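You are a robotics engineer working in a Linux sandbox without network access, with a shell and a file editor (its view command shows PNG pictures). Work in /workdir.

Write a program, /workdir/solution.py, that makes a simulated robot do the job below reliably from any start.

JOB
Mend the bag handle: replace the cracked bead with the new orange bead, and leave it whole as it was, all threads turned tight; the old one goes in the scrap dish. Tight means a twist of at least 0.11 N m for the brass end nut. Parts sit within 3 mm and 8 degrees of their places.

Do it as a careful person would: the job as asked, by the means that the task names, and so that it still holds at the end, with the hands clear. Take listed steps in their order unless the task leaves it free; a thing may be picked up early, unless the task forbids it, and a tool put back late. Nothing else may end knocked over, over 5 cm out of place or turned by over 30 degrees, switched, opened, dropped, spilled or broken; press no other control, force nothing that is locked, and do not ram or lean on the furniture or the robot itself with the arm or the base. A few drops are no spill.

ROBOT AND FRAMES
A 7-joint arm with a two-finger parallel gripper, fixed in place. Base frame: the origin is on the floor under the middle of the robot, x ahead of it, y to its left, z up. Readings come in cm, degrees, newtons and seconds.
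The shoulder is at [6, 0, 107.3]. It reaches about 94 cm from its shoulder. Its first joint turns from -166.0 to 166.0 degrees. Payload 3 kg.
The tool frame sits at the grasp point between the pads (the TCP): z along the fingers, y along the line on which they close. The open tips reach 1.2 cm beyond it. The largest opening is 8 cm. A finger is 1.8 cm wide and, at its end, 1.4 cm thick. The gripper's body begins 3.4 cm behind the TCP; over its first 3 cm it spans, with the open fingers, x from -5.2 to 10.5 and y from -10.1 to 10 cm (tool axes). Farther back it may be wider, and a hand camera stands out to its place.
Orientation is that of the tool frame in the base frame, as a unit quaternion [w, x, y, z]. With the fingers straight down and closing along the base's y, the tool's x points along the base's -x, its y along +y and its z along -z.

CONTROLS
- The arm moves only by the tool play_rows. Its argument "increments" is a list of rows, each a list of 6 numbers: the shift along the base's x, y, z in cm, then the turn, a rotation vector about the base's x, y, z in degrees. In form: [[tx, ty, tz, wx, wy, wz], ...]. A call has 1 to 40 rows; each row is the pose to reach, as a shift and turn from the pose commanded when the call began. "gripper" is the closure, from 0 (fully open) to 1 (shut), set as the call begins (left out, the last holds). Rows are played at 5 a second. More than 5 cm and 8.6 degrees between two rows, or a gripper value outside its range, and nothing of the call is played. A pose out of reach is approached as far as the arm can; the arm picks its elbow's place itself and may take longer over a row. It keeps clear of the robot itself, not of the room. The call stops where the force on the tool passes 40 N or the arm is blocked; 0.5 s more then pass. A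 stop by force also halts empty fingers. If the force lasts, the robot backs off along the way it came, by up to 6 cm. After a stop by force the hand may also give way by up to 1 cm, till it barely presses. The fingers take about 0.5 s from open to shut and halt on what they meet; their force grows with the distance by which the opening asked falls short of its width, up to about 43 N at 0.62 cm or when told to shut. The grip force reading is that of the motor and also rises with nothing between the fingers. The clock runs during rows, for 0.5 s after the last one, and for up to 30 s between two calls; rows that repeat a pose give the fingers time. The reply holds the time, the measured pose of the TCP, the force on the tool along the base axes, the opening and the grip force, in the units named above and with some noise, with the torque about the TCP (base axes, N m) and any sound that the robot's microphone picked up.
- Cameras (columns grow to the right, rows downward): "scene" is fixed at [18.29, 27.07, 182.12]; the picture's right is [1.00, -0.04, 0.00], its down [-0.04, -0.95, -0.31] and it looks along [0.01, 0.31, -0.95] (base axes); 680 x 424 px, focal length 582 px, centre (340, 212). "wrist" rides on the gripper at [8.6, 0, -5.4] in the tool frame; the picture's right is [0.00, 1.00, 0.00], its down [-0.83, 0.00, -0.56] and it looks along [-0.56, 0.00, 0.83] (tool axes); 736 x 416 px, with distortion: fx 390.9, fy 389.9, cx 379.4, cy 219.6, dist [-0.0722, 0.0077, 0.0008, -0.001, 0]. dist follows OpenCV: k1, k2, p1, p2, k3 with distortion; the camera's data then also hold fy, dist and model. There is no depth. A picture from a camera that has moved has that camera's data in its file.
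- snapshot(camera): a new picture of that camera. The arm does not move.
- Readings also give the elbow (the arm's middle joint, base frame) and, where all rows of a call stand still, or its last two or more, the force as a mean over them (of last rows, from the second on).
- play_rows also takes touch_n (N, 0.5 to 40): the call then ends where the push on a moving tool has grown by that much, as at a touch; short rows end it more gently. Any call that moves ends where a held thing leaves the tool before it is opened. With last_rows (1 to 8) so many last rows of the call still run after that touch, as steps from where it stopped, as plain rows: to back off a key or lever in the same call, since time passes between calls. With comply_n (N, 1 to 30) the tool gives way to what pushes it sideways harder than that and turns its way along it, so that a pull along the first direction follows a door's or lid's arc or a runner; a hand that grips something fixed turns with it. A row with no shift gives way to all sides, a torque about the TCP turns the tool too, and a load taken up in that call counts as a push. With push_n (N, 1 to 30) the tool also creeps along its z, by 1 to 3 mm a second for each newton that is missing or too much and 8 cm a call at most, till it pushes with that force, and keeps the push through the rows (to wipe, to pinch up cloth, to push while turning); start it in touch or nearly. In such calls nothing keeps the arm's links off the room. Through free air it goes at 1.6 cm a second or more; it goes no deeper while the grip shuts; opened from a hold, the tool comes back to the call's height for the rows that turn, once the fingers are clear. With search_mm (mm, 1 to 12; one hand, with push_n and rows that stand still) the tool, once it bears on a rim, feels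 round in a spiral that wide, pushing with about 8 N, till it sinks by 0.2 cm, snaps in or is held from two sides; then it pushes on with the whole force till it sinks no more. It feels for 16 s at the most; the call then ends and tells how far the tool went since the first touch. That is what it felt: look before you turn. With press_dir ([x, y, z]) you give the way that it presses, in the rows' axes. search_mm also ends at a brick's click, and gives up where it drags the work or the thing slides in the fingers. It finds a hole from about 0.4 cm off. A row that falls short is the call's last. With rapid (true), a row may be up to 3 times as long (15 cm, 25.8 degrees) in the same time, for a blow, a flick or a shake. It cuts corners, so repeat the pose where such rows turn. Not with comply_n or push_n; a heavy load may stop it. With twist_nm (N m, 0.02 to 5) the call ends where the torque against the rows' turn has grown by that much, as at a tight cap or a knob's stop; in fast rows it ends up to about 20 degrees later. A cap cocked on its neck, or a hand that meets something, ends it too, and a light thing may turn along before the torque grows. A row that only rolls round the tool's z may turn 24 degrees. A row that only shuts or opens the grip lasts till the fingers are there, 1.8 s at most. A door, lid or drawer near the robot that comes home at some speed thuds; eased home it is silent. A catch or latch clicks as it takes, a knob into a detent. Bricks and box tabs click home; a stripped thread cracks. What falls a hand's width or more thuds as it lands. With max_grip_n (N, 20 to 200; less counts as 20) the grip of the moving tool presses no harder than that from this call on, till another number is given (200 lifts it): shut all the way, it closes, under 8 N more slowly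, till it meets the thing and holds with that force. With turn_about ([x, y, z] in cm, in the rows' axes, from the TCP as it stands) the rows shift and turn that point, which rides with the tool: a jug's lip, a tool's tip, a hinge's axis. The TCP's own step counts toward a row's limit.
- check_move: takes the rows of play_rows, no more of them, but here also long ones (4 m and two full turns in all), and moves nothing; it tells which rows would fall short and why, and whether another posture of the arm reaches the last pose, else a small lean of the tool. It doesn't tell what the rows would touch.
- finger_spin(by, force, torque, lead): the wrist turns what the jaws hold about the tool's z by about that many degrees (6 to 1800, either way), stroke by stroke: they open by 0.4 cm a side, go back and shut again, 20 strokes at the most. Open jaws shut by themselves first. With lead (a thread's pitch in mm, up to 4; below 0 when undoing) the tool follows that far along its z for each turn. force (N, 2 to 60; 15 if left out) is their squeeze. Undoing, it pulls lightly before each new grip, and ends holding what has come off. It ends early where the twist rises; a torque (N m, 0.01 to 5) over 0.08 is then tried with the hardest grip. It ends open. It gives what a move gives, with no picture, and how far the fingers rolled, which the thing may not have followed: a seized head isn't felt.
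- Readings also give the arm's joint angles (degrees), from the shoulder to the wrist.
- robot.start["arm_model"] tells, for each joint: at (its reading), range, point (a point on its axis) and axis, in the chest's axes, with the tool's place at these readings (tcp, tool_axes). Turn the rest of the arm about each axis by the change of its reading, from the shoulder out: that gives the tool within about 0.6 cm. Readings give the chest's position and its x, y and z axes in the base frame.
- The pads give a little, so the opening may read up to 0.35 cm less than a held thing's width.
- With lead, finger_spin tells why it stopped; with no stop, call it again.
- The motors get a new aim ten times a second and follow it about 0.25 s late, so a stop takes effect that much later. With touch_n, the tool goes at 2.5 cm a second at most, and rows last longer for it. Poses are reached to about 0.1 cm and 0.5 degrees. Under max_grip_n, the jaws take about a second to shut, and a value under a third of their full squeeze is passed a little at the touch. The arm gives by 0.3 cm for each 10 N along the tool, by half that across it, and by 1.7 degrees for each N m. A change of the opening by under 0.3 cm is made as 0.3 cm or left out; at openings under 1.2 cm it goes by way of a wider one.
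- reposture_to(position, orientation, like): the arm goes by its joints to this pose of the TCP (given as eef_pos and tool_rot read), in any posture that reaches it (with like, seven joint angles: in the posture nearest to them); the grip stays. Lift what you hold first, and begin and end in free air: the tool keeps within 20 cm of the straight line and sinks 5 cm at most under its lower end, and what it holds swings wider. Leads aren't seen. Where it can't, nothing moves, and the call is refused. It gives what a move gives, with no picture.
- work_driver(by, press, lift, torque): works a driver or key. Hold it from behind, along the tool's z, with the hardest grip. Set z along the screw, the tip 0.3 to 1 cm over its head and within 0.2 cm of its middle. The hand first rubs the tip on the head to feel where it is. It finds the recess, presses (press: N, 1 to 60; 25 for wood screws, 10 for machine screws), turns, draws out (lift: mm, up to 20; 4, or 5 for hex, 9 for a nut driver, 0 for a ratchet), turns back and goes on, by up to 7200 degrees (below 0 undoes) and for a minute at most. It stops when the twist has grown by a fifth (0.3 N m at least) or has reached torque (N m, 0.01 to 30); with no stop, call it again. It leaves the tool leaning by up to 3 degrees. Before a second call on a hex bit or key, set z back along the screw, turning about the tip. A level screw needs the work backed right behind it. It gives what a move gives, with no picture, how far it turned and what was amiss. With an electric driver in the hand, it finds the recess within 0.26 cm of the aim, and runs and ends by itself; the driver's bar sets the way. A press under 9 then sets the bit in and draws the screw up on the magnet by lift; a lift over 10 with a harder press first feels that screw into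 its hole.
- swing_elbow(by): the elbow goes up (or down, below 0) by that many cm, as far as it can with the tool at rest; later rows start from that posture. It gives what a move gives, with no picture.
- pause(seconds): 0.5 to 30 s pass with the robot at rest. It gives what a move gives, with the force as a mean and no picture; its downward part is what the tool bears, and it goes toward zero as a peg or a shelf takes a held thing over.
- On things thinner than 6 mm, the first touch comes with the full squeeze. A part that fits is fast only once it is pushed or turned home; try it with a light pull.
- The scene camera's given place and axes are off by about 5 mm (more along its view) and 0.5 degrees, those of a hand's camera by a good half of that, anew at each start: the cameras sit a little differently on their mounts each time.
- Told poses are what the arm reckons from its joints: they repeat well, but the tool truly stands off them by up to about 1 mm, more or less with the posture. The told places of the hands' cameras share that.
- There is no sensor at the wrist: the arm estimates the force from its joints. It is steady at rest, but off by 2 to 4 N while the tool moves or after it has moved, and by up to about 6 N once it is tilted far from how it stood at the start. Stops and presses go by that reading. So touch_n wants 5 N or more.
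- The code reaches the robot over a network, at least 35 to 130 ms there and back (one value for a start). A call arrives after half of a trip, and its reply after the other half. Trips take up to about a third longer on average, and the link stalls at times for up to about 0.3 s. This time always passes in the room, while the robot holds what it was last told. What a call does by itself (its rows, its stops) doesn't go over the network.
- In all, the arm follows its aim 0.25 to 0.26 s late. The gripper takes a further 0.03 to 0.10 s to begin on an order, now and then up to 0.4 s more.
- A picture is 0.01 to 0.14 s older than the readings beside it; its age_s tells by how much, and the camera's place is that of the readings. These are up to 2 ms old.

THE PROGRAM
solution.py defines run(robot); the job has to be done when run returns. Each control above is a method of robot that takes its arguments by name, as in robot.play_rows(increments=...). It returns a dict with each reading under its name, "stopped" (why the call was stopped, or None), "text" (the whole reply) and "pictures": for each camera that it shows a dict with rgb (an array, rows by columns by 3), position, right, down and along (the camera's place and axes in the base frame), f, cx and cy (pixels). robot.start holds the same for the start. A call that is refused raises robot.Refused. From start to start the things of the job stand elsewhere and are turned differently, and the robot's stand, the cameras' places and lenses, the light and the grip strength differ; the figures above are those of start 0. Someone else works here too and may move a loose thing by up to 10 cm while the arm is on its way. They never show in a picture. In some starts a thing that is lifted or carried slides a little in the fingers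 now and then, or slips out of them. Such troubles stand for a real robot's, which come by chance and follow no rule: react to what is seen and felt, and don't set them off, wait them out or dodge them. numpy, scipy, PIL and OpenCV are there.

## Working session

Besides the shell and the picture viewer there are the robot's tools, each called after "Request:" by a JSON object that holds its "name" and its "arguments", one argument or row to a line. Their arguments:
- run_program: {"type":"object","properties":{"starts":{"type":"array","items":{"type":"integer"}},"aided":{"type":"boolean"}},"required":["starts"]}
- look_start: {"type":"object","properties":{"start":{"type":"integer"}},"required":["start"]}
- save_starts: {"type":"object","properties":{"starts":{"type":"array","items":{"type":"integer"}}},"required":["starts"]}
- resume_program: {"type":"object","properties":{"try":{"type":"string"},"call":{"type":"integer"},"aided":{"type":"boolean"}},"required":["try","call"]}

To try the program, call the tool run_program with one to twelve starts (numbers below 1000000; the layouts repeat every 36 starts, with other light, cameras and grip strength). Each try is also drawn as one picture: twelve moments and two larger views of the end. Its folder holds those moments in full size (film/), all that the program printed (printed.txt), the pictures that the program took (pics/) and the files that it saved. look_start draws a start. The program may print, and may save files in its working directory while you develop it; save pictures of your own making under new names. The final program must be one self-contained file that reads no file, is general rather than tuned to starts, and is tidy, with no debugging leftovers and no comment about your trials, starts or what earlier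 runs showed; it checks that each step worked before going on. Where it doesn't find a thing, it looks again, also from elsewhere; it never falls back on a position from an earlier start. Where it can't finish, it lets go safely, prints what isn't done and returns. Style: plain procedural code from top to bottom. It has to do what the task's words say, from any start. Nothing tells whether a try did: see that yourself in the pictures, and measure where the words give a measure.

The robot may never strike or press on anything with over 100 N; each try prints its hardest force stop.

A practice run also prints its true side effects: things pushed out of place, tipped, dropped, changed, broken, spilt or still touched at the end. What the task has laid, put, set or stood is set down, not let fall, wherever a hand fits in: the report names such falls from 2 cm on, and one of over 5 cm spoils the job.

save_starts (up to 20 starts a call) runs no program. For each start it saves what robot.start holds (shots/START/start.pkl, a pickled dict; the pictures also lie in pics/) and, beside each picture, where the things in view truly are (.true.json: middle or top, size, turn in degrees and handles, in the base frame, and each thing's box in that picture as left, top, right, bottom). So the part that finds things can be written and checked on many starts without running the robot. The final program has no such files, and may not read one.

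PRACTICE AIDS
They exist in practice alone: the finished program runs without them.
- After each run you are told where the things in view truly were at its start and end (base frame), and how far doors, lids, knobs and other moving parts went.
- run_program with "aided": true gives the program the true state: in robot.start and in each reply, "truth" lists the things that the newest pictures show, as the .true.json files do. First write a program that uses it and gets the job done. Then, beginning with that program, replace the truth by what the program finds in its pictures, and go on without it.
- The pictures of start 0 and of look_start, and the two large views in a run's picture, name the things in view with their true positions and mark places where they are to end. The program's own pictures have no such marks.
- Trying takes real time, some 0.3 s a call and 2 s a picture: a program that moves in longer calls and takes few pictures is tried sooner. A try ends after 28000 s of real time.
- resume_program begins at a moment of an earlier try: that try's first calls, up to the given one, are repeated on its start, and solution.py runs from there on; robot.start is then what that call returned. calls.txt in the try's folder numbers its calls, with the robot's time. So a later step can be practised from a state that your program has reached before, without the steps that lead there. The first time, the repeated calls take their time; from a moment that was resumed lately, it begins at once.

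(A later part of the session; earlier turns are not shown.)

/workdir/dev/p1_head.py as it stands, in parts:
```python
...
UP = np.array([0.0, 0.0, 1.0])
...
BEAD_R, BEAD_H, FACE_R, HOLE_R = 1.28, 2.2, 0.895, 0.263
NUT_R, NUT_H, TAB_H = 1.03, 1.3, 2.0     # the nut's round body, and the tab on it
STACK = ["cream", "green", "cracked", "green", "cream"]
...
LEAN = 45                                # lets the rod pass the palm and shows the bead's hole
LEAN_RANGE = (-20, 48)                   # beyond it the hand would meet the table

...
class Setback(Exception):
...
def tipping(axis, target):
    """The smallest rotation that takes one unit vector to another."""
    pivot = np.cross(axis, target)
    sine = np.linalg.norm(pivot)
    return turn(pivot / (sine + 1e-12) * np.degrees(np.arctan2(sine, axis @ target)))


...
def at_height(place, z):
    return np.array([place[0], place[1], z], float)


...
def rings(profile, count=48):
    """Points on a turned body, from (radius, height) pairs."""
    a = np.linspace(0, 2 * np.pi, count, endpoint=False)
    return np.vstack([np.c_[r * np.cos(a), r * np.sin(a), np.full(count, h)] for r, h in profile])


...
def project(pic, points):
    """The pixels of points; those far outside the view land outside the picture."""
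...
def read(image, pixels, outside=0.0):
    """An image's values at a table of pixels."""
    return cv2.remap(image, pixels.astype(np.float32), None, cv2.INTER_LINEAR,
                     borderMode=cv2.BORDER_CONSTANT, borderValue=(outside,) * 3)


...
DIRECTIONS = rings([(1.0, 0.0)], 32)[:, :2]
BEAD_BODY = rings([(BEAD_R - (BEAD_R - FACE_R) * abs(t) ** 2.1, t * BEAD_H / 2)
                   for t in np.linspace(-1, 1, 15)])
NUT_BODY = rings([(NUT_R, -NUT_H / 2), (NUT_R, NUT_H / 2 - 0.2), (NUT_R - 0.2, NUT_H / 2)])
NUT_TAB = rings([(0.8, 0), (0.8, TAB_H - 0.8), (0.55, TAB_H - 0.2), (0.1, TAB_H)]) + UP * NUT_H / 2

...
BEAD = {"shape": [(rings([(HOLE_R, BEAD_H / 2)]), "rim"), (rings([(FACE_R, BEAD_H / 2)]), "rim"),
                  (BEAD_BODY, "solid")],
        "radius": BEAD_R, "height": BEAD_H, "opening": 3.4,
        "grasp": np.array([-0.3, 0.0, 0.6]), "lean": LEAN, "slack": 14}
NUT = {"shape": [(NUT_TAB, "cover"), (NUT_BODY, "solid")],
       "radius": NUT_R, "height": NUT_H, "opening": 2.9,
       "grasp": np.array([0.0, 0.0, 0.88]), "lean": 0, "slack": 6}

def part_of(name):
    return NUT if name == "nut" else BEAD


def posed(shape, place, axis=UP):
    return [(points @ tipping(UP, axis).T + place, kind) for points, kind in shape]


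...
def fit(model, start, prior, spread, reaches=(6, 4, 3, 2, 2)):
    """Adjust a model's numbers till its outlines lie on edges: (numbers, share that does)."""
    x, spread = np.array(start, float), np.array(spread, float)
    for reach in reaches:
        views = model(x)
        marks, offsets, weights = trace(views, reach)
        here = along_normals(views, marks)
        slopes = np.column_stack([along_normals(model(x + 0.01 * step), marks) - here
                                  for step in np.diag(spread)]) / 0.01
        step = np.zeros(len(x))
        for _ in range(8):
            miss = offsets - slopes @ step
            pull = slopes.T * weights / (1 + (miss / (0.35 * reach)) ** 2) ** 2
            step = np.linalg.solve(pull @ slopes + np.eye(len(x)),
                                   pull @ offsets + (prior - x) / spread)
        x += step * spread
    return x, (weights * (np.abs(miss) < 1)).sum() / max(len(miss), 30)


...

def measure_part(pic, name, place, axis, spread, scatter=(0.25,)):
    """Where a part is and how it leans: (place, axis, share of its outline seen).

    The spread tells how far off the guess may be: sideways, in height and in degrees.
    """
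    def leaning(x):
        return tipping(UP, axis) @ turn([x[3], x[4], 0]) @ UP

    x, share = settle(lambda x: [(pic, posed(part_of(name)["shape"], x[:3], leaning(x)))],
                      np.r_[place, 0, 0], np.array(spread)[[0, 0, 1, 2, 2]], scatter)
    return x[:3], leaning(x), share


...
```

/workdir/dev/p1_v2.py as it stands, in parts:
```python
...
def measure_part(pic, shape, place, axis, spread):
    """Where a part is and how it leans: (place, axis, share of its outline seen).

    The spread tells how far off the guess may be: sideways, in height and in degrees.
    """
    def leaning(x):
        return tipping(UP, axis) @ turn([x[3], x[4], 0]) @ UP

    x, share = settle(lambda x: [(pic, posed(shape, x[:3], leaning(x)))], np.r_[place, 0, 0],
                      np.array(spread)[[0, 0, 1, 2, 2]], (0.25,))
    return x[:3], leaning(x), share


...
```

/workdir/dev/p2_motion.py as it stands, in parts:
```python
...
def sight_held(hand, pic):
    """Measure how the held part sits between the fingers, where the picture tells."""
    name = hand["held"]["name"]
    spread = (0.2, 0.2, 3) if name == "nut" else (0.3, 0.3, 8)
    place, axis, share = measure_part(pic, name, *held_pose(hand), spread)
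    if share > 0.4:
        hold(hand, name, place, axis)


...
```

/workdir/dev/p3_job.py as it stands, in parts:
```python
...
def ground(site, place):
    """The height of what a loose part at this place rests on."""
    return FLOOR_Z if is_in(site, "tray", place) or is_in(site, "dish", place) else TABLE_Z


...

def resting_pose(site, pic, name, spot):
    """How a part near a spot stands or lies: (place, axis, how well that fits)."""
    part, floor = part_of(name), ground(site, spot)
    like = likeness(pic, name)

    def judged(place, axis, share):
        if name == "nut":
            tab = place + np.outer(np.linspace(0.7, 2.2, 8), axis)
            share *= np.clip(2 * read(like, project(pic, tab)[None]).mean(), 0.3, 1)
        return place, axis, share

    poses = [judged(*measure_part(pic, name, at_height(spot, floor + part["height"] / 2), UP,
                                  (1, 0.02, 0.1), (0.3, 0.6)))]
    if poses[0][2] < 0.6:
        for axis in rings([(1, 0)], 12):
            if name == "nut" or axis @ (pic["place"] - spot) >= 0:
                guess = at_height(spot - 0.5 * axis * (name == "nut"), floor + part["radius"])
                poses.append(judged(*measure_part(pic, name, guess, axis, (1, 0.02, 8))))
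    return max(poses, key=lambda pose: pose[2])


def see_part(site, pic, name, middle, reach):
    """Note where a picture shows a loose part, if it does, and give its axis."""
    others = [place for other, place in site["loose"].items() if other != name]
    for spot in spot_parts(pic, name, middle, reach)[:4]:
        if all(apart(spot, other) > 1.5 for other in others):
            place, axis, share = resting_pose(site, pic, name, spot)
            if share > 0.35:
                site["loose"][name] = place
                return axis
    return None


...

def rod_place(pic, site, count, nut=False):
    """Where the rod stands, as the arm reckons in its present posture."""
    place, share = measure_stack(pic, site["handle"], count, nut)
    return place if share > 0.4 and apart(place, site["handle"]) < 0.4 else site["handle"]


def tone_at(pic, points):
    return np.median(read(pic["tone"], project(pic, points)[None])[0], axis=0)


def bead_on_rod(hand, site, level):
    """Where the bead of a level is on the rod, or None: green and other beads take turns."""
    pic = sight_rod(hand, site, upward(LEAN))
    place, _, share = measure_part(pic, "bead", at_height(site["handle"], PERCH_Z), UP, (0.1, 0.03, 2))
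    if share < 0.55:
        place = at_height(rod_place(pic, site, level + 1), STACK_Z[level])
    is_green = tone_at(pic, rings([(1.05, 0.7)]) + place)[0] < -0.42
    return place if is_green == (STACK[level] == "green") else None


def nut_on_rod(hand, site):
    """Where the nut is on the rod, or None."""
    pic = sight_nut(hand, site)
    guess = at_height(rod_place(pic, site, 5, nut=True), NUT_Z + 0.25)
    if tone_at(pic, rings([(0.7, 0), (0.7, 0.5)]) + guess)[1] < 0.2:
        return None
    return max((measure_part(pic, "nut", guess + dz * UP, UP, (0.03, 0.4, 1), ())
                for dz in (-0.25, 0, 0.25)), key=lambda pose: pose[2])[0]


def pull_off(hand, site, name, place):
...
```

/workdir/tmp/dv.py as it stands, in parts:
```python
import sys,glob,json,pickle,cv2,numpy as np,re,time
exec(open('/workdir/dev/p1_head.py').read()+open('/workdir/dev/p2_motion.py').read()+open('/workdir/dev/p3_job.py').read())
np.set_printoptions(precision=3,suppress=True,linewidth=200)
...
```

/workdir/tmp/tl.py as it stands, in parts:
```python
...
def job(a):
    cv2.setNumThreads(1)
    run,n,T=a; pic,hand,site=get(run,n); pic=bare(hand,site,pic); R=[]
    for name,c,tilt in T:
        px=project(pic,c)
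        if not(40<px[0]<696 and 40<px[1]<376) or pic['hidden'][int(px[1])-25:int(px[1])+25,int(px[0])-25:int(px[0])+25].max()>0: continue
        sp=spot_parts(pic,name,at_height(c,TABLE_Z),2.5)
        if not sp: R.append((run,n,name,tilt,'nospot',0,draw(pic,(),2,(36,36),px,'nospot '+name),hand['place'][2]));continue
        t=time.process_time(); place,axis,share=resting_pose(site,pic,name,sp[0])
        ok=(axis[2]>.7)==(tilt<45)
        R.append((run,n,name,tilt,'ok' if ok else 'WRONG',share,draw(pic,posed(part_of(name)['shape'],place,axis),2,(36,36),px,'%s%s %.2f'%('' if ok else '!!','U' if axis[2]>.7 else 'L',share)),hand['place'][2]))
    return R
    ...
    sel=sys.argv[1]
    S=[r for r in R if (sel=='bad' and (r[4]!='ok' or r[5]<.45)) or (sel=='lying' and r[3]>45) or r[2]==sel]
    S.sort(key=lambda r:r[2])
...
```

View /workdir/tmp/c.png

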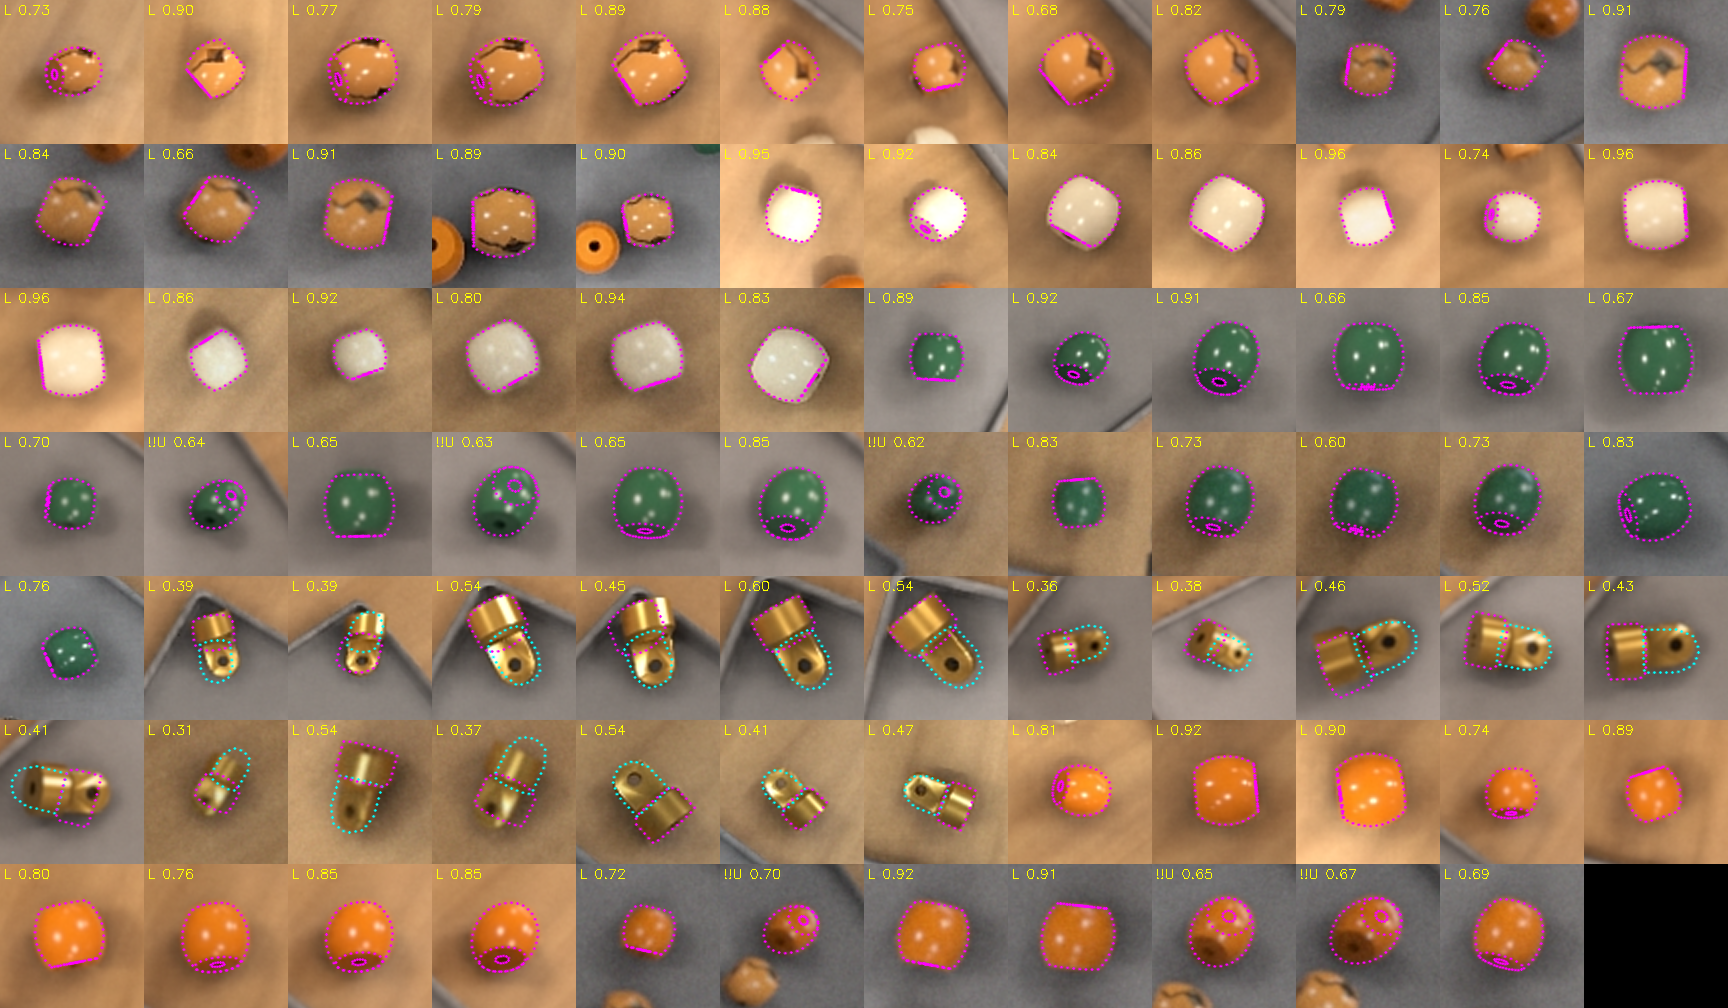

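```bash
cd /workdir && python3 - <<'E'
p='/workdir/dev/p1_head.py'; s=open(p).read()
s=s.replace('max(len(miss), 30)','max(len(miss), 16)')
s=s.replace('''NUT_TAB = rings([(0.8, 0), (0.8, TAB_H - 0.8), (0.55, TAB_H - 0.2), (0.1, TAB_H)]) + UP * NUT_H / 2''','''NUT_TAB = rings([(TAB_R, NUT_H / 2)] + [(x * TAB_R, NUT_H / 2 + TAB_H + (y - 1) * TAB_R)
                                        for x, y in DIRECTIONS[:8]])''')
s=s.replace('''NUT_R, NUT_H, TAB_H = 1.03, 1.3, 2.0     # the nut's round body, and the tab on it''','''NUT_R, NUT_H = 1.03, 1.3                 # the nut's round body
TAB_R, TAB_H = 0.8, 2.0                  # and the eye on top of it''')
s=s.replace('''def posed(shape, place, axis=UP):
    return [(points @ tipping(UP, axis).T + place, kind) for points, kind in shape]
''','''def posed(shape, place, axis=UP):
    return [(points @ tipping(UP, axis).T + place, kind) for points, kind in shape]
''')
s=s.replace('''def measure_part(pic, name, place, axis, spread, scatter=(0.25,)):''','''def measure_part(pic, shape, place, axis, spread, scatter=(0.25,)):''')
s=s.replace('''posed(part_of(name)["shape"], x[:3], leaning(x))''','''posed(shape, x[:3], leaning(x))''')
s=s.replace('''        "radius": BEAD_R, "height": BEAD_H, "opening": 3.4,''','''        "lying": [(BEAD_BODY, "solid")], "radius": BEAD_R, "height": BEAD_H, "opening": 3.4,''')
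s=s.replace('''NUT = {"shape": [(NUT_TAB, "cover"), (NUT_BODY, "solid")],
       "radius"''','''NUT = {"shape": [(NUT_TAB, "cover"), (NUT_BODY, "solid")],
       "lying": [(NUT_BODY, "solid"), (NUT_TAB, "solid")],
       "radius"''')
s=s.replace('LEAN_RANGE = (-20, 48) ','LEAN_RANGE = (-25, 48) ')
open(p,'w').write(s)
p='/workdir/dev/p2_motion.py'; s=open(p).read()
s=s.replace('measure_part(pic, name, *held_pose','measure_part(pic, part_of(name)["shape"], *held_pose')
open(p,'w').write(s)
p='/workdir/dev/p3_job.py'; s=open(p).read()
a=s.index('def resting_pose'); b=s.index('def see_part')
s=s[:a]+'''def tone_at(pic, points):
    return np.median(read(pic["tone"], project(pic, points)[None])[0], axis=0)


def shows_hole(pic, place):
    hole, face = (tone_at(pic, rings([(radius, BEAD_H / 2)]) + place)[2] for radius in (0.1, 0.6))
    return hole < face - 0.25


def resting_pose(site, pic, name, spot):
    """How a part near a spot stands or lies: (place, axis, share of its outline seen)."""
    part, floor = part_of(name), ground(site, spot)
    standing = measure_part(pic, part["shape"], at_height(spot, floor + part["height"] / 2), UP,
                            (1, 0.02, 0.1), (0.3, 0.6))
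    if part is BEAD and shows_hole(pic, standing[0]):
        return standing
    poses = [standing] if part is NUT else []
    for way in rings([(1, 0)], 12)[:12 if part is NUT else 6]:
        guess = at_height(spot - 0.8 * way * (part is NUT), floor + part["radius"])
        poses.append(measure_part(pic, part["lying"], guess, way, (1, 0.02, 8)))
    return max(poses, key=lambda pose: pose[2])


'''+s[b:]
a=s.index('def tone_at',s.index('def rod_place')); b=s.index('def bead_on_rod')
s=s[:a]+s[b:]
s=s.replace('measure_part(pic, "bead", ','measure_part(pic, BEAD["shape"], ').replace('measure_part(pic, "nut", ','measure_part(pic, NUT["shape"], ')
open(p,'w').write(s)
p='/workdir/tmp/tl.py'; s=open(p).read()
s=s.replace("posed(part_of(name)['shape'],place,axis)","posed(part_of(name)['shape' if axis[2]>.7 else 'lying'],place,axis)")
s=s.replace("or r[2]==sel]","or r[2]==sel or (r[4]!='ok')]")
open(p,'w').write(s)
E
OMP_NUM_THREADS=1 python3 tmp/tl.py nut 026_start13 026_start16 026_start17 026_start18 025_start5 025_start29 023_start8 023_start11 023_start3 023_start7 022_start29 022_start4 023_start12
```

```text
nut upright 27 wrong 0 nospot 0 shares [0.6  0.72 0.79 0.85]
nut lying 18 wrong 1 nospot 0 shares [0.52 0.56 0.75 0.9 ]
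cream upright 12 wrong 0 nospot 0 shares [0.78 0.8  0.85 0.89]
cream lying 13 wrong 0 nospot 0 shares [0.8  0.86 0.92 0.95]
green upright 8 wrong 0 nospot 0 shares [0.55 0.58 0.7  0.74]
green lying 19 wrong 0 nospot 0 shares [0.64 0.69 0.83 0.91]
cracked upright 12 wrong 0 nospot 0 shares [0.72 0.73 0.82 0.86]
cracked lying 17 wrong 0 nospot 0 shares [0.55 0.62 0.81 0.9 ]
orange upright 29 wrong 0 nospot 0 shares [0.69 0.73 0.76 0.94]
orange lying 16 wrong 0 nospot 0 shares [0.74 0.81 0.85 0.91]
```

View /workdir/tmp/c.png

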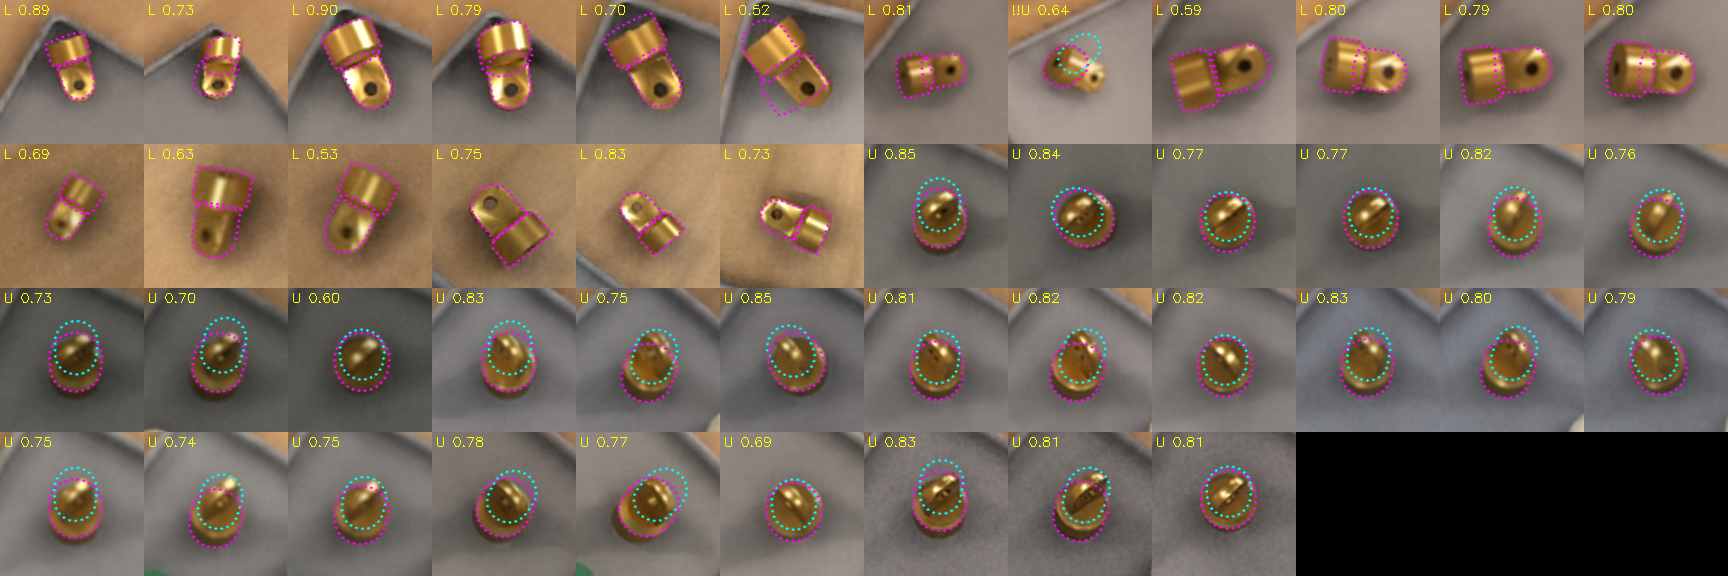

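```bash
cd /workdir && cat mk.sh mkx.sh && cat dev/p1_head.py
```

```text
#!/bin/sh
# mk.sh [clean]: build solution.py
cd /workdir
if [ "$1" = clean ]; then cat dev/p1_head.py dev/p2_motion.py dev/p3_job.py > solution.py; else cat dev/p1_head.py dev/p2_motion.py dev/p3_job.py dev/p4_debug.py > solution.py; fi
python3 -c "import solution" && wc -l solution.py
#!/bin/sh
cd /workdir; cat dev/p1_head.py dev/p2_motion.py dev/p3_job.py dev/$1.py dev/p4_debug.py > solution.py; python3 -c "import solution"
"""Mend the bag handle: swap its cracked bead for the new orange one.

Lengths are in cm and angles in degrees, in the robot's base frame.
"""
import cv2
import numpy as np
from scipy.optimize import least_squares
from scipy.spatial.transform import Rotation

UP = np.array([0.0, 0.0, 1.0])
STILL = [0.0] * 6                        # a row that moves nothing
SHOULDER = np.array([6.0, 0.0, 107.3])

# The workplace and the parts.
TABLE_Z = 74.0
FLOOR_Z = TABLE_Z + 0.5                  # inside the tray and the dish
BOXES = {"tray": {"size": (18.0, 13.0), "top": TABLE_Z + 1.1, "colour": "grey"},
         "dish": {"size": (11.0, 9.0), "top": TABLE_Z + 2.6, "colour": "red"}}
BEAD_R, BEAD_H, FACE_R, HOLE_R = 1.28, 2.2, 0.895, 0.263
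NUT_R, NUT_H = 1.03, 1.3                 # the nut's round body
TAB_R, TAB_H = 0.8, 2.0                  # and the eye on top of it
STACK = ["cream", "green", "cracked", "green", "cream"]
STACK_Z = TABLE_Z + 4.3 + BEAD_H * np.arange(5)
NUT_Z = STACK_Z[-1] + (BEAD_H + NUT_H) / 2
ROD_TOP = STACK_Z[-1] + 2.0
PERCH_Z = ROD_TOP - 1.1 + BEAD_H / 2     # a bead that has caught on the rod's shoulder
PITCH_MM, THREAD_TURNS = 0.8, 6
TIGHT_NM = (0.18, 0.15, 0.13)            # all over the 0.11 asked for; a weak grip needs the less

# How the hand works.
CARRY_Z = ROD_TOP + 3.5                  # a held part clears the bare rod
SEARCH_Z = TABLE_Z + 31                  # the hand clears the leaflet
TURNING_REACH = 73                       # farther out the arm is too straight to turn the hand
LEAN = 45                                # lets the rod pass the palm and shows the bead's hole
LEAN_RANGE = (-25, 48)                   # beyond it the hand would meet the table

# Colours as (log red/green, log green/blue) less the table's: middle, spread.
COLOURS = {
    "wood": ((0.0, 0.0), (0.08, 0.13)),
    "grey": ((-0.21, -0.34), (0.09, 0.11)),
    "red": ((0.65, -0.22), (0.28, 0.22)),
    "green": ((-0.75, -0.2), (0.36, 0.25)),
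    "cream": ((-0.16, -0.16), (0.1, 0.12)),
    "orange": ((0.32, 0.9), (0.25, 0.45)),
    "cracked": ((0.18, 0.3), (0.17, 0.28)),
    "nut": ((0.03, 0.6), (0.17, 0.42)),
}


class Setback(Exception):
    """A step did not work."""


# ---------------------------------------------------------------- geometry

def turn(vector):
    """The rotation matrix of a rotation vector."""
    return Rotation.from_rotvec(vector, degrees=True).as_matrix()


def turn_vector(matrix):
    return Rotation.from_matrix(matrix).as_rotvec(degrees=True)


def tipping(axis, target):
    """The smallest rotation that takes one unit vector to another."""
    pivot = np.cross(axis, target)
    sine = np.linalg.norm(pivot)
    return turn(pivot / (sine + 1e-12) * np.degrees(np.arctan2(sine, axis @ target)))


def heading(angle):
    return np.array([np.cos(np.radians(angle)), np.sin(np.radians(angle)), 0.0])


def bearing(place):
    """The direction from the shoulder to a place."""
    return np.degrees(np.arctan2(place[1] - SHOULDER[1], place[0] - SHOULDER[0]))


def angle_between(a, b):
    return np.degrees(np.arccos(np.clip(a @ b, -1, 1)))


def at_height(place, z):
    return np.array([place[0], place[1], z], float)


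def apart(a, b):
    return np.hypot(a[0] - b[0], a[1] - b[1])


def rings(profile, count=48):
    """Points on a turned body, from (radius, height) pairs."""
    a = np.linspace(0, 2 * np.pi, count, endpoint=False)
    return np.vstack([np.c_[r * np.cos(a), r * np.sin(a), np.full(count, h)] for r, h in profile])


def grid(middle, reach, step):
    """A square of places on the table, indexed by y and then x."""
    ticks = np.arange(-round(reach / step), round(reach / step) + 1) * step
    x, y = np.meshgrid(middle[0] + ticks, middle[1] + ticks)
    return np.dstack([x, y, np.full_like(x, TABLE_Z)])


def outside_box(name, place, angle, points):
    """How far points lie outside the rim of the tray or dish; below 0 inside it."""
    local = (points - place) @ turn(UP * angle)
    return (np.abs(local[..., :2]) - np.array(BOXES[name]["size"]) / 2).max(axis=-1)


# ---------------------------------------------------------------- pictures

def table_tone(tone):
    """The table's tone in a picture: of the common wood-like colours, the richest."""
    sample = tone[::3, ::3].reshape(-1, 3)
    counts, red, green = np.histogram2d(*sample[:, :2].T, [np.arange(-0.1, 0.6, 0.02),
                                                          np.arange(-0.1, 0.9, 0.02)])
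    counts = cv2.GaussianBlur(counts, (0, 0), 1)
    common = (counts == cv2.dilate(counts, np.ones((5, 5)))) & (counts > len(sample) / 600)
    peaks = [(red[i] + 0.01, green[j] + 0.01) for i, j in zip(*np.nonzero(common))]
    peaks = [(a, b) for a, b in peaks if 0.12 < a < 0.42 and 0.24 < b < 0.62]
    if not peaks:
        return np.array([0.26, 0.39, 5.0])
    near = (np.abs(sample[:, :2] - max(peaks, key=sum)) < (0.05, 0.08)).all(axis=1)
    return np.median(sample[near], axis=0)


def develop(raw, table=None):
    """A picture with its camera as a matrix and its colours relative to the table's."""
    rgb = np.asarray(raw["rgb"], np.float32)
    log = np.log(cv2.GaussianBlur(rgb, (0, 0), 0.8) + 8)
    tone = np.dstack([log[..., 0] - log[..., 1], log[..., 1] - log[..., 2], log[..., 1]])
    table = table_tone(tone) if table is None else table
    return {"rgb": rgb, "tone": (tone - table).astype(np.float32), "table": table,
            "place": np.array(raw["position"], float),
            "axes": np.array([raw["right"], raw["down"], raw["along"]], float),
            "focal": np.array([raw["f"], raw.get("fy", raw["f"])]),
            "centre": np.array([raw["cx"], raw["cy"]]),
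            "dist": np.array(raw.get("dist", np.zeros(5)), float),
            "hidden": np.zeros(rgb.shape[:2], np.float32)}


def remounted(pic, mount):
    """The picture with its camera shifted and turned in its own axes."""
    return dict(pic, place=pic["place"] + mount[:3] @ pic["axes"],
                axes=turn(mount[3:]) @ pic["axes"])


def project(pic, points):
    """The pixels of points; those far outside the view land outside the picture."""
    c = (points - pic["place"]) @ pic["axes"].T
    depth = np.maximum(c[..., 2], 0.1)
    x, y = np.clip(c[..., 0] / depth, -1.5, 1.5), np.clip(c[..., 1] / depth, -1.5, 1.5)
    k1, k2, p1, p2, k3 = pic["dist"]
    r2 = x * x + y * y
    bulge = 1 + r2 * (k1 + r2 * (k2 + r2 * k3))
    u = x * bulge + 2 * p1 * x * y + p2 * (r2 + 2 * x * x)
    v = y * bulge + 2 * p2 * x * y + p1 * (r2 + 2 * y * y)
    return np.stack([u, v], axis=-1) * pic["focal"] + pic["centre"]


def masked(pic, points):
    """The picture without what a convex body covers."""
    hull = cv2.convexHull(np.round(project(pic, points)).astype(np.int32))
    return dict(pic, hidden=cv2.fillConvexPoly(pic["hidden"].copy(), hull, 1.0))


def read(image, pixels, outside=0.0):
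    """An image's values at a table of pixels."""
    return cv2.remap(image, pixels.astype(np.float32), None, cv2.INTER_LINEAR,
                     borderMode=cv2.BORDER_CONSTANT, borderValue=(outside,) * 3)


def likeness(pic, colour):
    """How well each pixel has a colour, from 0 to 1."""
    middle, spread = COLOURS[colour]
    off = (pic["tone"][..., :2] - np.float32(middle)) / np.float32(spread)
    return (1 - pic["hidden"]) / (1 + (off ** 2).sum(axis=2) ** 2)


# ---------------------------------------------------------------- finding things roughly

def spot_handle(pic, middle, reach):
    """Where the beads' colours stand one above the other: (place, score)."""
    places = grid(middle, reach, min(0.3, reach / 30))
    toward = (pic["place"] - places) * (1, 1, 0)
    toward /= np.linalg.norm(toward, axis=2, keepdims=True) + 1e-6
    across = np.cross(toward, UP)
    maps = {colour: likeness(pic, colour) for colour in set(STACK)}

    def seen(colour, z, shift):
        return read(maps[colour], project(pic, places + shift + UP * (z - TABLE_Z)))

    score = sum(np.sqrt(seen(colour, z, 1.1 * toward)) for colour, z in zip(STACK, STACK_Z))
    score += sum(seen("green", TABLE_Z + 2.5, 1.3 * (toward + side * across)) for side in (-1, 1))
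    for side in (-1, 1):
        score -= sum(seen("green", z, 2.2 * side * across) for z in STACK_Z[[2, 4]])
    wood = read(likeness(pic, "wood"), project(pic, places))
    size = int(14 / (places[0, 1, 0] - places[0, 0, 0]))
    score = score / 7 * np.minimum(1, 3 * cv2.blur(wood, (size, size)))
    best = np.unravel_index(score.argmax(), score.shape)
    return places[best], score[best]


def match_box(pic, name, middle, reach, step, angles):
    """The best place and turn for the tray or dish among those given: (place, turn, score)."""
    box = BOXES[name]
    margin = np.hypot(*box["size"]) / 2 + 2
    places = grid(middle, reach + margin, step)
    low, high = project(pic, places), project(pic, places + UP * (box["top"] - TABLE_Z))
    like, wood = likeness(pic, box["colour"]), likeness(pic, "wood")
    inside = np.minimum(read(like, low), read(like, high))
    around = np.maximum(read(wood, low), read(wood, high))
    offsets = grid((0, 0), margin, step)
    far = np.linalg.norm(places[..., :2] - middle[:2], axis=2) > reach
    best = (middle, 0.0, -np.inf)
    for angle in angles:
        out = outside_box(name, 0, angle, offsets).astype(np.float32)
        core, body, halo = (np.clip(0.5 - (out - grown) / step, 0, 1) for grown in (-1.5, 0, 1.5))
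        rim, ring = body - core, halo - body
        kernel = (rim / rim.sum() + body / body.sum()) / 2 - ring / ring.sum()
        score = cv2.filter2D(inside - around, -1, kernel, borderType=cv2.BORDER_CONSTANT) / 2
        score[far] = -1
        peak = np.unravel_index(score.argmax(), score.shape)
        if score[peak] > best[2]:
            best = (places[peak], angle, score[peak])
    return best


def spot_box(pic, name, middle, reach):
    """Find the tray or the dish: (place, turn, score)."""
    place, angle, _ = match_box(pic, name, middle, reach, 0.6, range(0, 180, 10))
    return match_box(pic, name, place, 1.5, 0.2, angle + np.arange(-8, 9, 2))


def spot_parts(pic, colour, middle, reach):
    """The places of bead-sized patches of a colour, the clearest first."""
    step = 0.2
    places = grid(middle, reach + 2.6, step) + UP * 1.5
    like = read(likeness(pic, colour), project(pic, places))
    radius = np.linalg.norm(grid((0, 0), 2.6, step)[..., :2], axis=2)
    disc, ring = np.clip(1.5 - radius, 0, 0.5), (radius > 1.8) & (radius < 2.6)
    score = cv2.filter2D(like, -1, disc / disc.sum() - ring / ring.sum())
    peaks = (score == cv2.dilate(score, np.ones((13, 13)))) & (score > 0.15)
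    peaks &= np.linalg.norm(places[..., :2] - middle[:2], axis=2) < reach
    return list(places[peaks][np.argsort(-score[peaks])])


# ---------------------------------------------------------------- measuring outlines

# A shape is a list of convex outlines, front to back: a "solid" shows an edge and
# hides what is behind it, a "rim" only shows an edge and a "cover" only hides.
DIRECTIONS = rings([(1.0, 0.0)], 32)[:, :2]
BEAD_BODY = rings([(BEAD_R - (BEAD_R - FACE_R) * abs(t) ** 2.1, t * BEAD_H / 2)
                   for t in np.linspace(-1, 1, 15)])
NUT_BODY = rings([(NUT_R, -NUT_H / 2), (NUT_R, NUT_H / 2 - 0.2), (NUT_R - 0.2, NUT_H / 2)])
NUT_TAB = rings([(TAB_R, NUT_H / 2)] + [(x * TAB_R, NUT_H / 2 + TAB_H + (y - 1) * TAB_R)
                                        for x, y in DIRECTIONS[:8]])

# The two kinds of part, about the middles of their bodies. The grasp is where that
# middle sits in the tool frame; the lean is the tool's, give or take the slack.
BEAD = {"shape": [(rings([(HOLE_R, BEAD_H / 2)]), "rim"), (rings([(FACE_R, BEAD_H / 2)]), "rim"),
                  (BEAD_BODY, "solid")],
        "lying": [(BEAD_BODY, "solid")], "radius": BEAD_R, "height": BEAD_H, "opening": 3.4,
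        "grasp": np.array([-0.3, 0.0, 0.6]), "lean": LEAN, "slack": 14}
NUT = {"shape": [(NUT_TAB, "cover"), (NUT_BODY, "solid")],
       "lying": [(NUT_BODY, "solid"), (NUT_TAB, "solid")],
       "radius": NUT_R, "height": NUT_H, "opening": 2.9,
       "grasp": np.array([0.0, 0.0, 0.88]), "lean": 0, "slack": 6}


def part_of(name):
    return NUT if name == "nut" else BEAD


def posed(shape, place, axis=UP):
    return [(points @ tipping(UP, axis).T + place, kind) for points, kind in shape]


def stack_shape(place, count, nut=False):
    """The lowest beads of the handle, and its nut."""
    shape = [(points + UP * NUT_Z, "cover") for points in (NUT_TAB, NUT_BODY) if nut]
    shape += [(BEAD_BODY + UP * z, "solid") for z in STACK_Z[:count][::-1]]
    return posed(shape, place - UP * TABLE_Z)


def find_edges(pic, pixels, normals, reach):
    """How far along their normals the edges near these pixels lie, and how sharp they are."""
    steps = np.arange(-reach - 1.5, reach + 1.75, 0.5)
    line = pixels[:, None] + steps[:, None] * normals[:, None]
    along = normals[:, None, ::-1] * (1, -1)
    colour = sum(read(pic["rgb"], line + k * along) for k in (-1, 0, 1)) / 3
    slope = np.linalg.norm(colour[:, 4:] - colour[:, :-4], axis=2)
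    steps = steps[2:-2]
    peak = (slope[:, 1:-1] >= slope[:, :-2]) & (slope[:, 1:-1] > slope[:, 2:])
    merit = np.sqrt(slope[:, 1:-1]) * peak * np.exp(-0.5 * (steps[1:-1] / reach) ** 2)
    rows, best = np.arange(len(pixels)), merit.argmax(axis=1) + 1
    before, here, after = (slope[rows, best + k] for k in (-1, 0, 1))
    fine = 0.25 * (after - before) / np.maximum(2 * here - before - after, 1e-3)
    return steps[best] + np.clip(fine, -0.5, 0.5), here * (merit.max(axis=1) > 0)


def stations(pixels):
    """Evenly spaced marks round the hull of some pixels: (corner pairs, shares, normals)."""
    hull = cv2.convexHull(pixels.astype(np.float32), returnPoints=False)[:, 0]
    pairs = np.c_[hull, np.roll(hull, -1)]
    sides = pixels[pairs[:, 1]] - pixels[pairs[:, 0]]
    lengths = np.linalg.norm(sides, axis=1) + 1e-9
    ends = np.cumsum(lengths)
    marks = np.linspace(0, ends[-1], int(np.clip(ends[-1] / 3, 12, 80)), endpoint=False)
    side = np.searchsorted(ends, marks)
    rest = (ends[side] - marks) / lengths[side]
    return pairs[side], np.c_[rest, 1 - rest], sides[side, ::-1] * (1, -1) / lengths[side, None]


def mark_pixels(pic, points, pairs, shares):
    return (project(pic, points[pairs]) * shares[..., None]).sum(axis=1)


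def trace(views, reach):
    """Match the visible parts of outlines with edges.

    A view is a picture and a shape. Gives each outline's marks, and for all
    the marks together the offsets of their edges and the weights.
    """
    marks, offsets, weights = [], [[0.0]], [[0.0]]
    for pic, shape in views:
        covers = []
        for points, kind in shape:
            pairs, shares, normals = stations(project(pic, points))
            pixels = mark_pixels(pic, points, pairs, shares)
            keep = read(pic["hidden"], pixels[None], 1.0)[0] < 0.5
            keep &= ((pixels > 5) & (pixels < np.array(pic["hidden"].shape[::-1]) - 6)).all(axis=1)
            keep &= kind != "cover"
            for cover in covers:
                keep &= (pixels @ DIRECTIONS.T - cover).max(axis=1) > 2
            if kind != "rim":
                covers.append((pixels @ DIRECTIONS.T).max(axis=0))
            marks.append((pairs[keep], shares[keep], normals[keep]))
            if keep.any():
                offset, sharp = find_edges(pic, pixels[keep], normals[keep], reach)
                offsets.append(offset)
                weights.append(sharp ** 2 / (sharp ** 2 + 15 ** 2))
    return marks, np.concatenate(offsets), np.concatenate(weights)


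def along_normals(views, marks):
    outlines = [(pic, points) for pic, shape in views for points, _ in shape]
    return np.concatenate([[0.0]] + [(mark_pixels(pic, points, pairs, shares) * normals).sum(axis=1)
                                     for (pic, points), (pairs, shares, normals)
                                     in zip(outlines, marks)])


def fit(model, start, prior, spread, reaches=(6, 4, 3, 2, 2)):
    """Adjust a model's numbers till its outlines lie on edges: (numbers, share that does)."""
    x, spread = np.array(start, float), np.array(spread, float)
    for reach in reaches:
        views = model(x)
        marks, offsets, weights = trace(views, reach)
        here = along_normals(views, marks)
        slopes = np.column_stack([along_normals(model(x + 0.01 * step), marks) - here
                                  for step in np.diag(spread)]) / 0.01
        step = np.zeros(len(x))
        for _ in range(8):
            miss = offsets - slopes @ step
            pull = slopes.T * weights / (1 + (miss / (0.35 * reach)) ** 2) ** 2
            step = np.linalg.solve(pull @ slopes + np.eye(len(x)),
                                   pull @ offsets + (prior - x) / spread)
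        x += step * spread
    return x, (weights * (np.abs(miss) < 1)).sum() / max(len(miss), 16)


def settle(model, prior, spread, scatter):
    """The best fit from the prior and from places round it; the first two numbers are x and y."""
    shifts = np.vstack([np.zeros(3)] + [rings([(radius, 0)], 6 * (1 + i))
                                        for i, radius in enumerate(scatter)])
    starts = prior + np.pad(shifts[:, :2], ((0, 0), (0, len(prior) - 2)))
    return max((fit(model, start, prior, spread) for start in starts), key=lambda f: f[1])


def measure_stack(pic, place, count, nut=False, scatter=(0.15,)):
    """Where the handle stands in one picture: (place, share of its outline seen)."""
    x, share = settle(lambda x: [(pic, stack_shape(at_height(x, place[2]), count, nut))],
                      place[:2], [1, 1], scatter)
    return at_height(x, place[2]), share


def measure_part(pic, shape, place, axis, spread, scatter=(0.25,)):
    """Where a part is and how it leans: (place, axis, share of its outline seen).

    The spread tells how far off the guess may be: sideways, in height and in degrees.
    """
    def leaning(x):
        return tipping(UP, axis) @ turn([x[3], x[4], 0]) @ UP

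    x, share = settle(lambda x: [(pic, posed(shape, x[:3], leaning(x)))],
                      np.r_[place, 0, 0], np.array(spread)[[0, 0, 1, 2, 2]], scatter)
    return x[:3], leaning(x), share


def calibrate(pics, place):
    """From several views of the whole handle: (its place, the camera's mount, share seen)."""
    prior = np.r_[place, np.zeros(6)]
    spread = np.array([1, 1, 0.03, 0.3, 0.3, 0.3, 0.4, 0.4, 0.4])
    rod = np.outer(STACK_Z[2:] - TABLE_Z, UP)
    seen = [project(pic, measure_stack(pic, place, 5, True, (0.4, 0.8, 1.2))[0] + rod)
            for pic in pics]

    def misses(x):
        shown = [project(remounted(pic, x[3:]), x[:3] + rod) for pic in pics]
        return np.r_[np.ravel(np.subtract(shown, seen)) / 3, (x - prior) / spread]

    def model(x):
        return [(remounted(pic, x[3:]), stack_shape(x[:3], 5, nut=True)) for pic in pics]

    start = least_squares(misses, prior, loss="soft_l1").x
    x, share = fit(model, start, prior, spread, (10, 8, 6, 4, 3, 2, 2))
    return x[:3], x[3:], share
```

```bash
cd /workdir && cat dev/p2_motion.py
```

```text
# ---------------------------------------------------------------- the hand

def upward(lean):
    """The upward direction in the frame of a tool that leans toward its camera's side."""
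    return np.array([np.sin(np.radians(lean)), 0.0, -np.cos(np.radians(lean))])


def tool_axes(place, swing, up):
    """The tool's axes with its direction `up` upright and its camera `swing` degrees
    round from the outward direction at a place."""
    ahead = heading(bearing(place) + swing)
    return np.column_stack([ahead, np.cross(ahead, UP), -UP]) @ tipping(up, -UP)


def facing(axes, near):
    """The direction of the camera's side of the tool, within half a turn of an angle."""
    return near + (np.degrees(np.arctan2(axes[0, 1], -axes[1, 1])) - near + 180) % 360 - 180


def finger_points(gap, side):
    return np.array([(x, side * (gap / 2 + y), z) for x in (-0.95, 0.0, 0.95)
                     for z, thick in ((1.2, 1.45), (0.0, 1.7), (-1.5, 2.5), (-3.4, 3.4))
                     for y in (0.0, thick / 2, thick)])


def hand_points(gap):
    """Points on the underside of the hand, in the tool frame."""
    body = [(x, y, z) for x, z in ((-3.2, -5.6), (-2, -3.4), (0, -3.4), (2, -3.4), (3.2, -5.6))
            for y in np.linspace(-10, 10, 21)]
    bracket = [(x, y, z) for x, z in ((-5.4, -6.5), (-5.4, -4.6), (-4.3, -4.6), (-3.2, -4.6))
               for y in np.linspace(-2.5, 2.5, 6)]
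    camera = [(x, y, z) for x, z in ((7.5, -3.8), (9, -3.8), (10.5, -4.5), (10.5, -8))
              for y in np.linspace(-3, 3, 5)]
    return np.vstack([finger_points(gap, -1), finger_points(gap, 1), body, bracket, camera])


def note(hand, reply):
    """Keep the readings of a reply, and tell why the call was stopped."""
    w, x, y, z = reply["tool_rot"]
    hand.update(place=np.array(reply["eef_pos"], float), gap=reply["finger_gap"],
                axes=Rotation.from_quat([x, y, z, w]).as_matrix(), roll=reply["joint angles"][6])
    return reply["stopped"]


def path(hand, place, axes, pace):
    """Rows along a line to a pose, rolling the way round that the last joint allows."""
    roll = (facing(axes, bearing(place) - 135)
            - facing(hand["axes"], bearing(hand["place"]) - 180 - hand["roll"]))
    lean = turn_vector(turn(-roll * UP) @ axes @ hand["axes"].T)
    shift = place - hand["place"]
    count = 1 + int(max(np.linalg.norm(shift) / pace, (abs(roll) + np.linalg.norm(lean)) / 8))
    return [[*(s * shift), *turn_vector(turn(s * roll * UP) @ turn(s * lean))]
            for s in np.arange(1, count + 1) / count]


def play(hand, rows, **options):
    """Play some rows, and tell why they were stopped."""
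    reply = hand["robot"].play_rows(increments=rows, **options)
    stopped = note(hand, reply)
    if hand["held"] and hand["gap"] < 1.2:
        hand.update(held=None, dropped=at_height(hand["place"], TABLE_Z))
        raise Setback("the part slipped out of the fingers")
    if "out of reach" in reply["text"]:
        raise Setback("the arm fell short of a pose")
    return stopped


def move(hand, place, axes=None, pace=3.0, **options):
    """Move the tool along a line. Tells whether it got there without a touch."""
    axes = hand["axes"] if axes is None else axes
    while True:
        rows = path(hand, place, axes, pace)
        last = len(rows) < 20
        stopped = play(hand, rows + rows[-1:] if last else rows[:18], **options)
        if stopped and "touch_n" not in options:
            raise Setback(f"the arm was stopped: {stopped}")
        if stopped or last:
            return not stopped


def rise(hand, z=CARRY_Z):
    if hand["place"][2] < z - 0.5:
        move(hand, at_height(hand["place"], z), pace=2.0)


def raise_elbow(hand):
    """With its elbow at the top the arm reaches farthest."""
    note(hand, hand["robot"].swing_elbow(by=20))


def drawn_in(place):
    """The nearest place at which the arm can turn the hand freely."""
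    return place - max(0, apart(place, SHOULDER) - TURNING_REACH) * heading(bearing(place))


def travel(hand, place, axes):
    """Go to a pose by way of the free air over the table."""
    above = at_height(place, max(place[2], CARRY_Z))
    rise(hand)
    if np.linalg.norm(turn_vector(axes @ hand["axes"].T)) > 15:
        if apart(hand["place"], SHOULDER) > TURNING_REACH + 1:
            move(hand, drawn_in(hand["place"]))
        if apart(place, SHOULDER) > TURNING_REACH + 1:
            move(hand, drawn_in(above), axes)
            raise_elbow(hand)
    move(hand, above, axes)
    if above[2] > place[2] and not move(hand, place, axes, pace=1.0, touch_n=12):
        raise Setback("the hand met something on its way down")


def set_gap(hand, gap):
    """Open the fingers to a width."""
    hand["held"] = None
    play(hand, [STILL] * 2, gripper=1 - gap / 8)


def hold(hand, name, place, axis):
    """Note how a part sits in the hand."""
    hand["held"] = {"name": name, "at": (place - hand["place"]) @ hand["axes"],
                    "axis": axis @ hand["axes"]}


def grip(hand, name, place, axis=UP):
    """Shut the fingers on a part."""
    part = part_of(name)
    play(hand, [STILL] * 3, gripper=1.0, max_grip_n=25)
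    if not -0.5 < hand["gap"] - 2 * part["radius"] < 0.2:
        set_gap(hand, part["opening"])
        raise Setback(f"the fingers missed the {name} part")
    hold(hand, name, place, axis if axis @ hand["axes"][:, 2] < 0 else -axis)


def held_pose(hand):
    return hand["place"] + hand["axes"] @ hand["held"]["at"], hand["axes"] @ hand["held"]["axis"]


def without_held(hand, pic):
    """The picture without the part that the hand holds."""
    if not hand["held"]:
        return pic
    points = np.vstack([p for p, _ in posed(part_of(hand["held"]["name"])["shape"], *held_pose(hand))])
    return masked(pic, 1.15 * points - 0.15 * points.mean(axis=0))


def sight_held(hand, pic):
    """Measure how the held part sits between the fingers, where the picture tells."""
    name = hand["held"]["name"]
    spread = (0.2, 0.2, 3) if name == "nut" else (0.3, 0.3, 8)
    place, axis, share = measure_part(pic, part_of(name)["shape"], *held_pose(hand), spread)
    if share > 0.4:
        hold(hand, name, place, axis)


def check_grasp(hand):
    """Make sure that the held part sits as it must for work on the rod."""
    held = hand["held"]
    part = part_of(held["name"])
    if (np.linalg.norm(held["at"] - part["grasp"]) > 0.5
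            or angle_between(held["axis"], upward(part["lean"])) > part["slack"]):
        raise Setback(f"the {held['name']} part needs a new grip")


def look(hand):
    """A picture from the hand's camera, without the fingers."""
    raw = hand["robot"].snapshot(camera="wrist")["pictures"]["wrist"]
    pic = remounted(develop(raw, hand["table"]), hand["mount"])
    for side in (-1, 1):
        pic = masked(pic, finger_points(hand["gap"], side) @ hand["axes"].T + hand["place"])
    return pic


def look_scene(hand):
    return develop(hand["robot"].snapshot(camera="scene")["pictures"]["scene"])


def look_at(hand, place, axes, z):
    """Take a picture, from a height, that has a place on the table near its middle."""
    camera, ray = axes @ (8.6, 0.0, -5.4), axes @ (-0.56, 0.0, 0.83)
    travel(hand, place + ray * (z + camera[2] - place[2]) / ray[2] - camera, axes)
    return look(hand)


def in_reach(hand, place, axes):
    rows = path(hand, at_height(place, CARRY_Z), axes, 5.0)
    rows = rows[::-8][::-1] + [[*(place - hand["place"]), *rows[-1][3:]]]
    return "fall short" not in hand["robot"].check_move(increments=rows)["text"]
```

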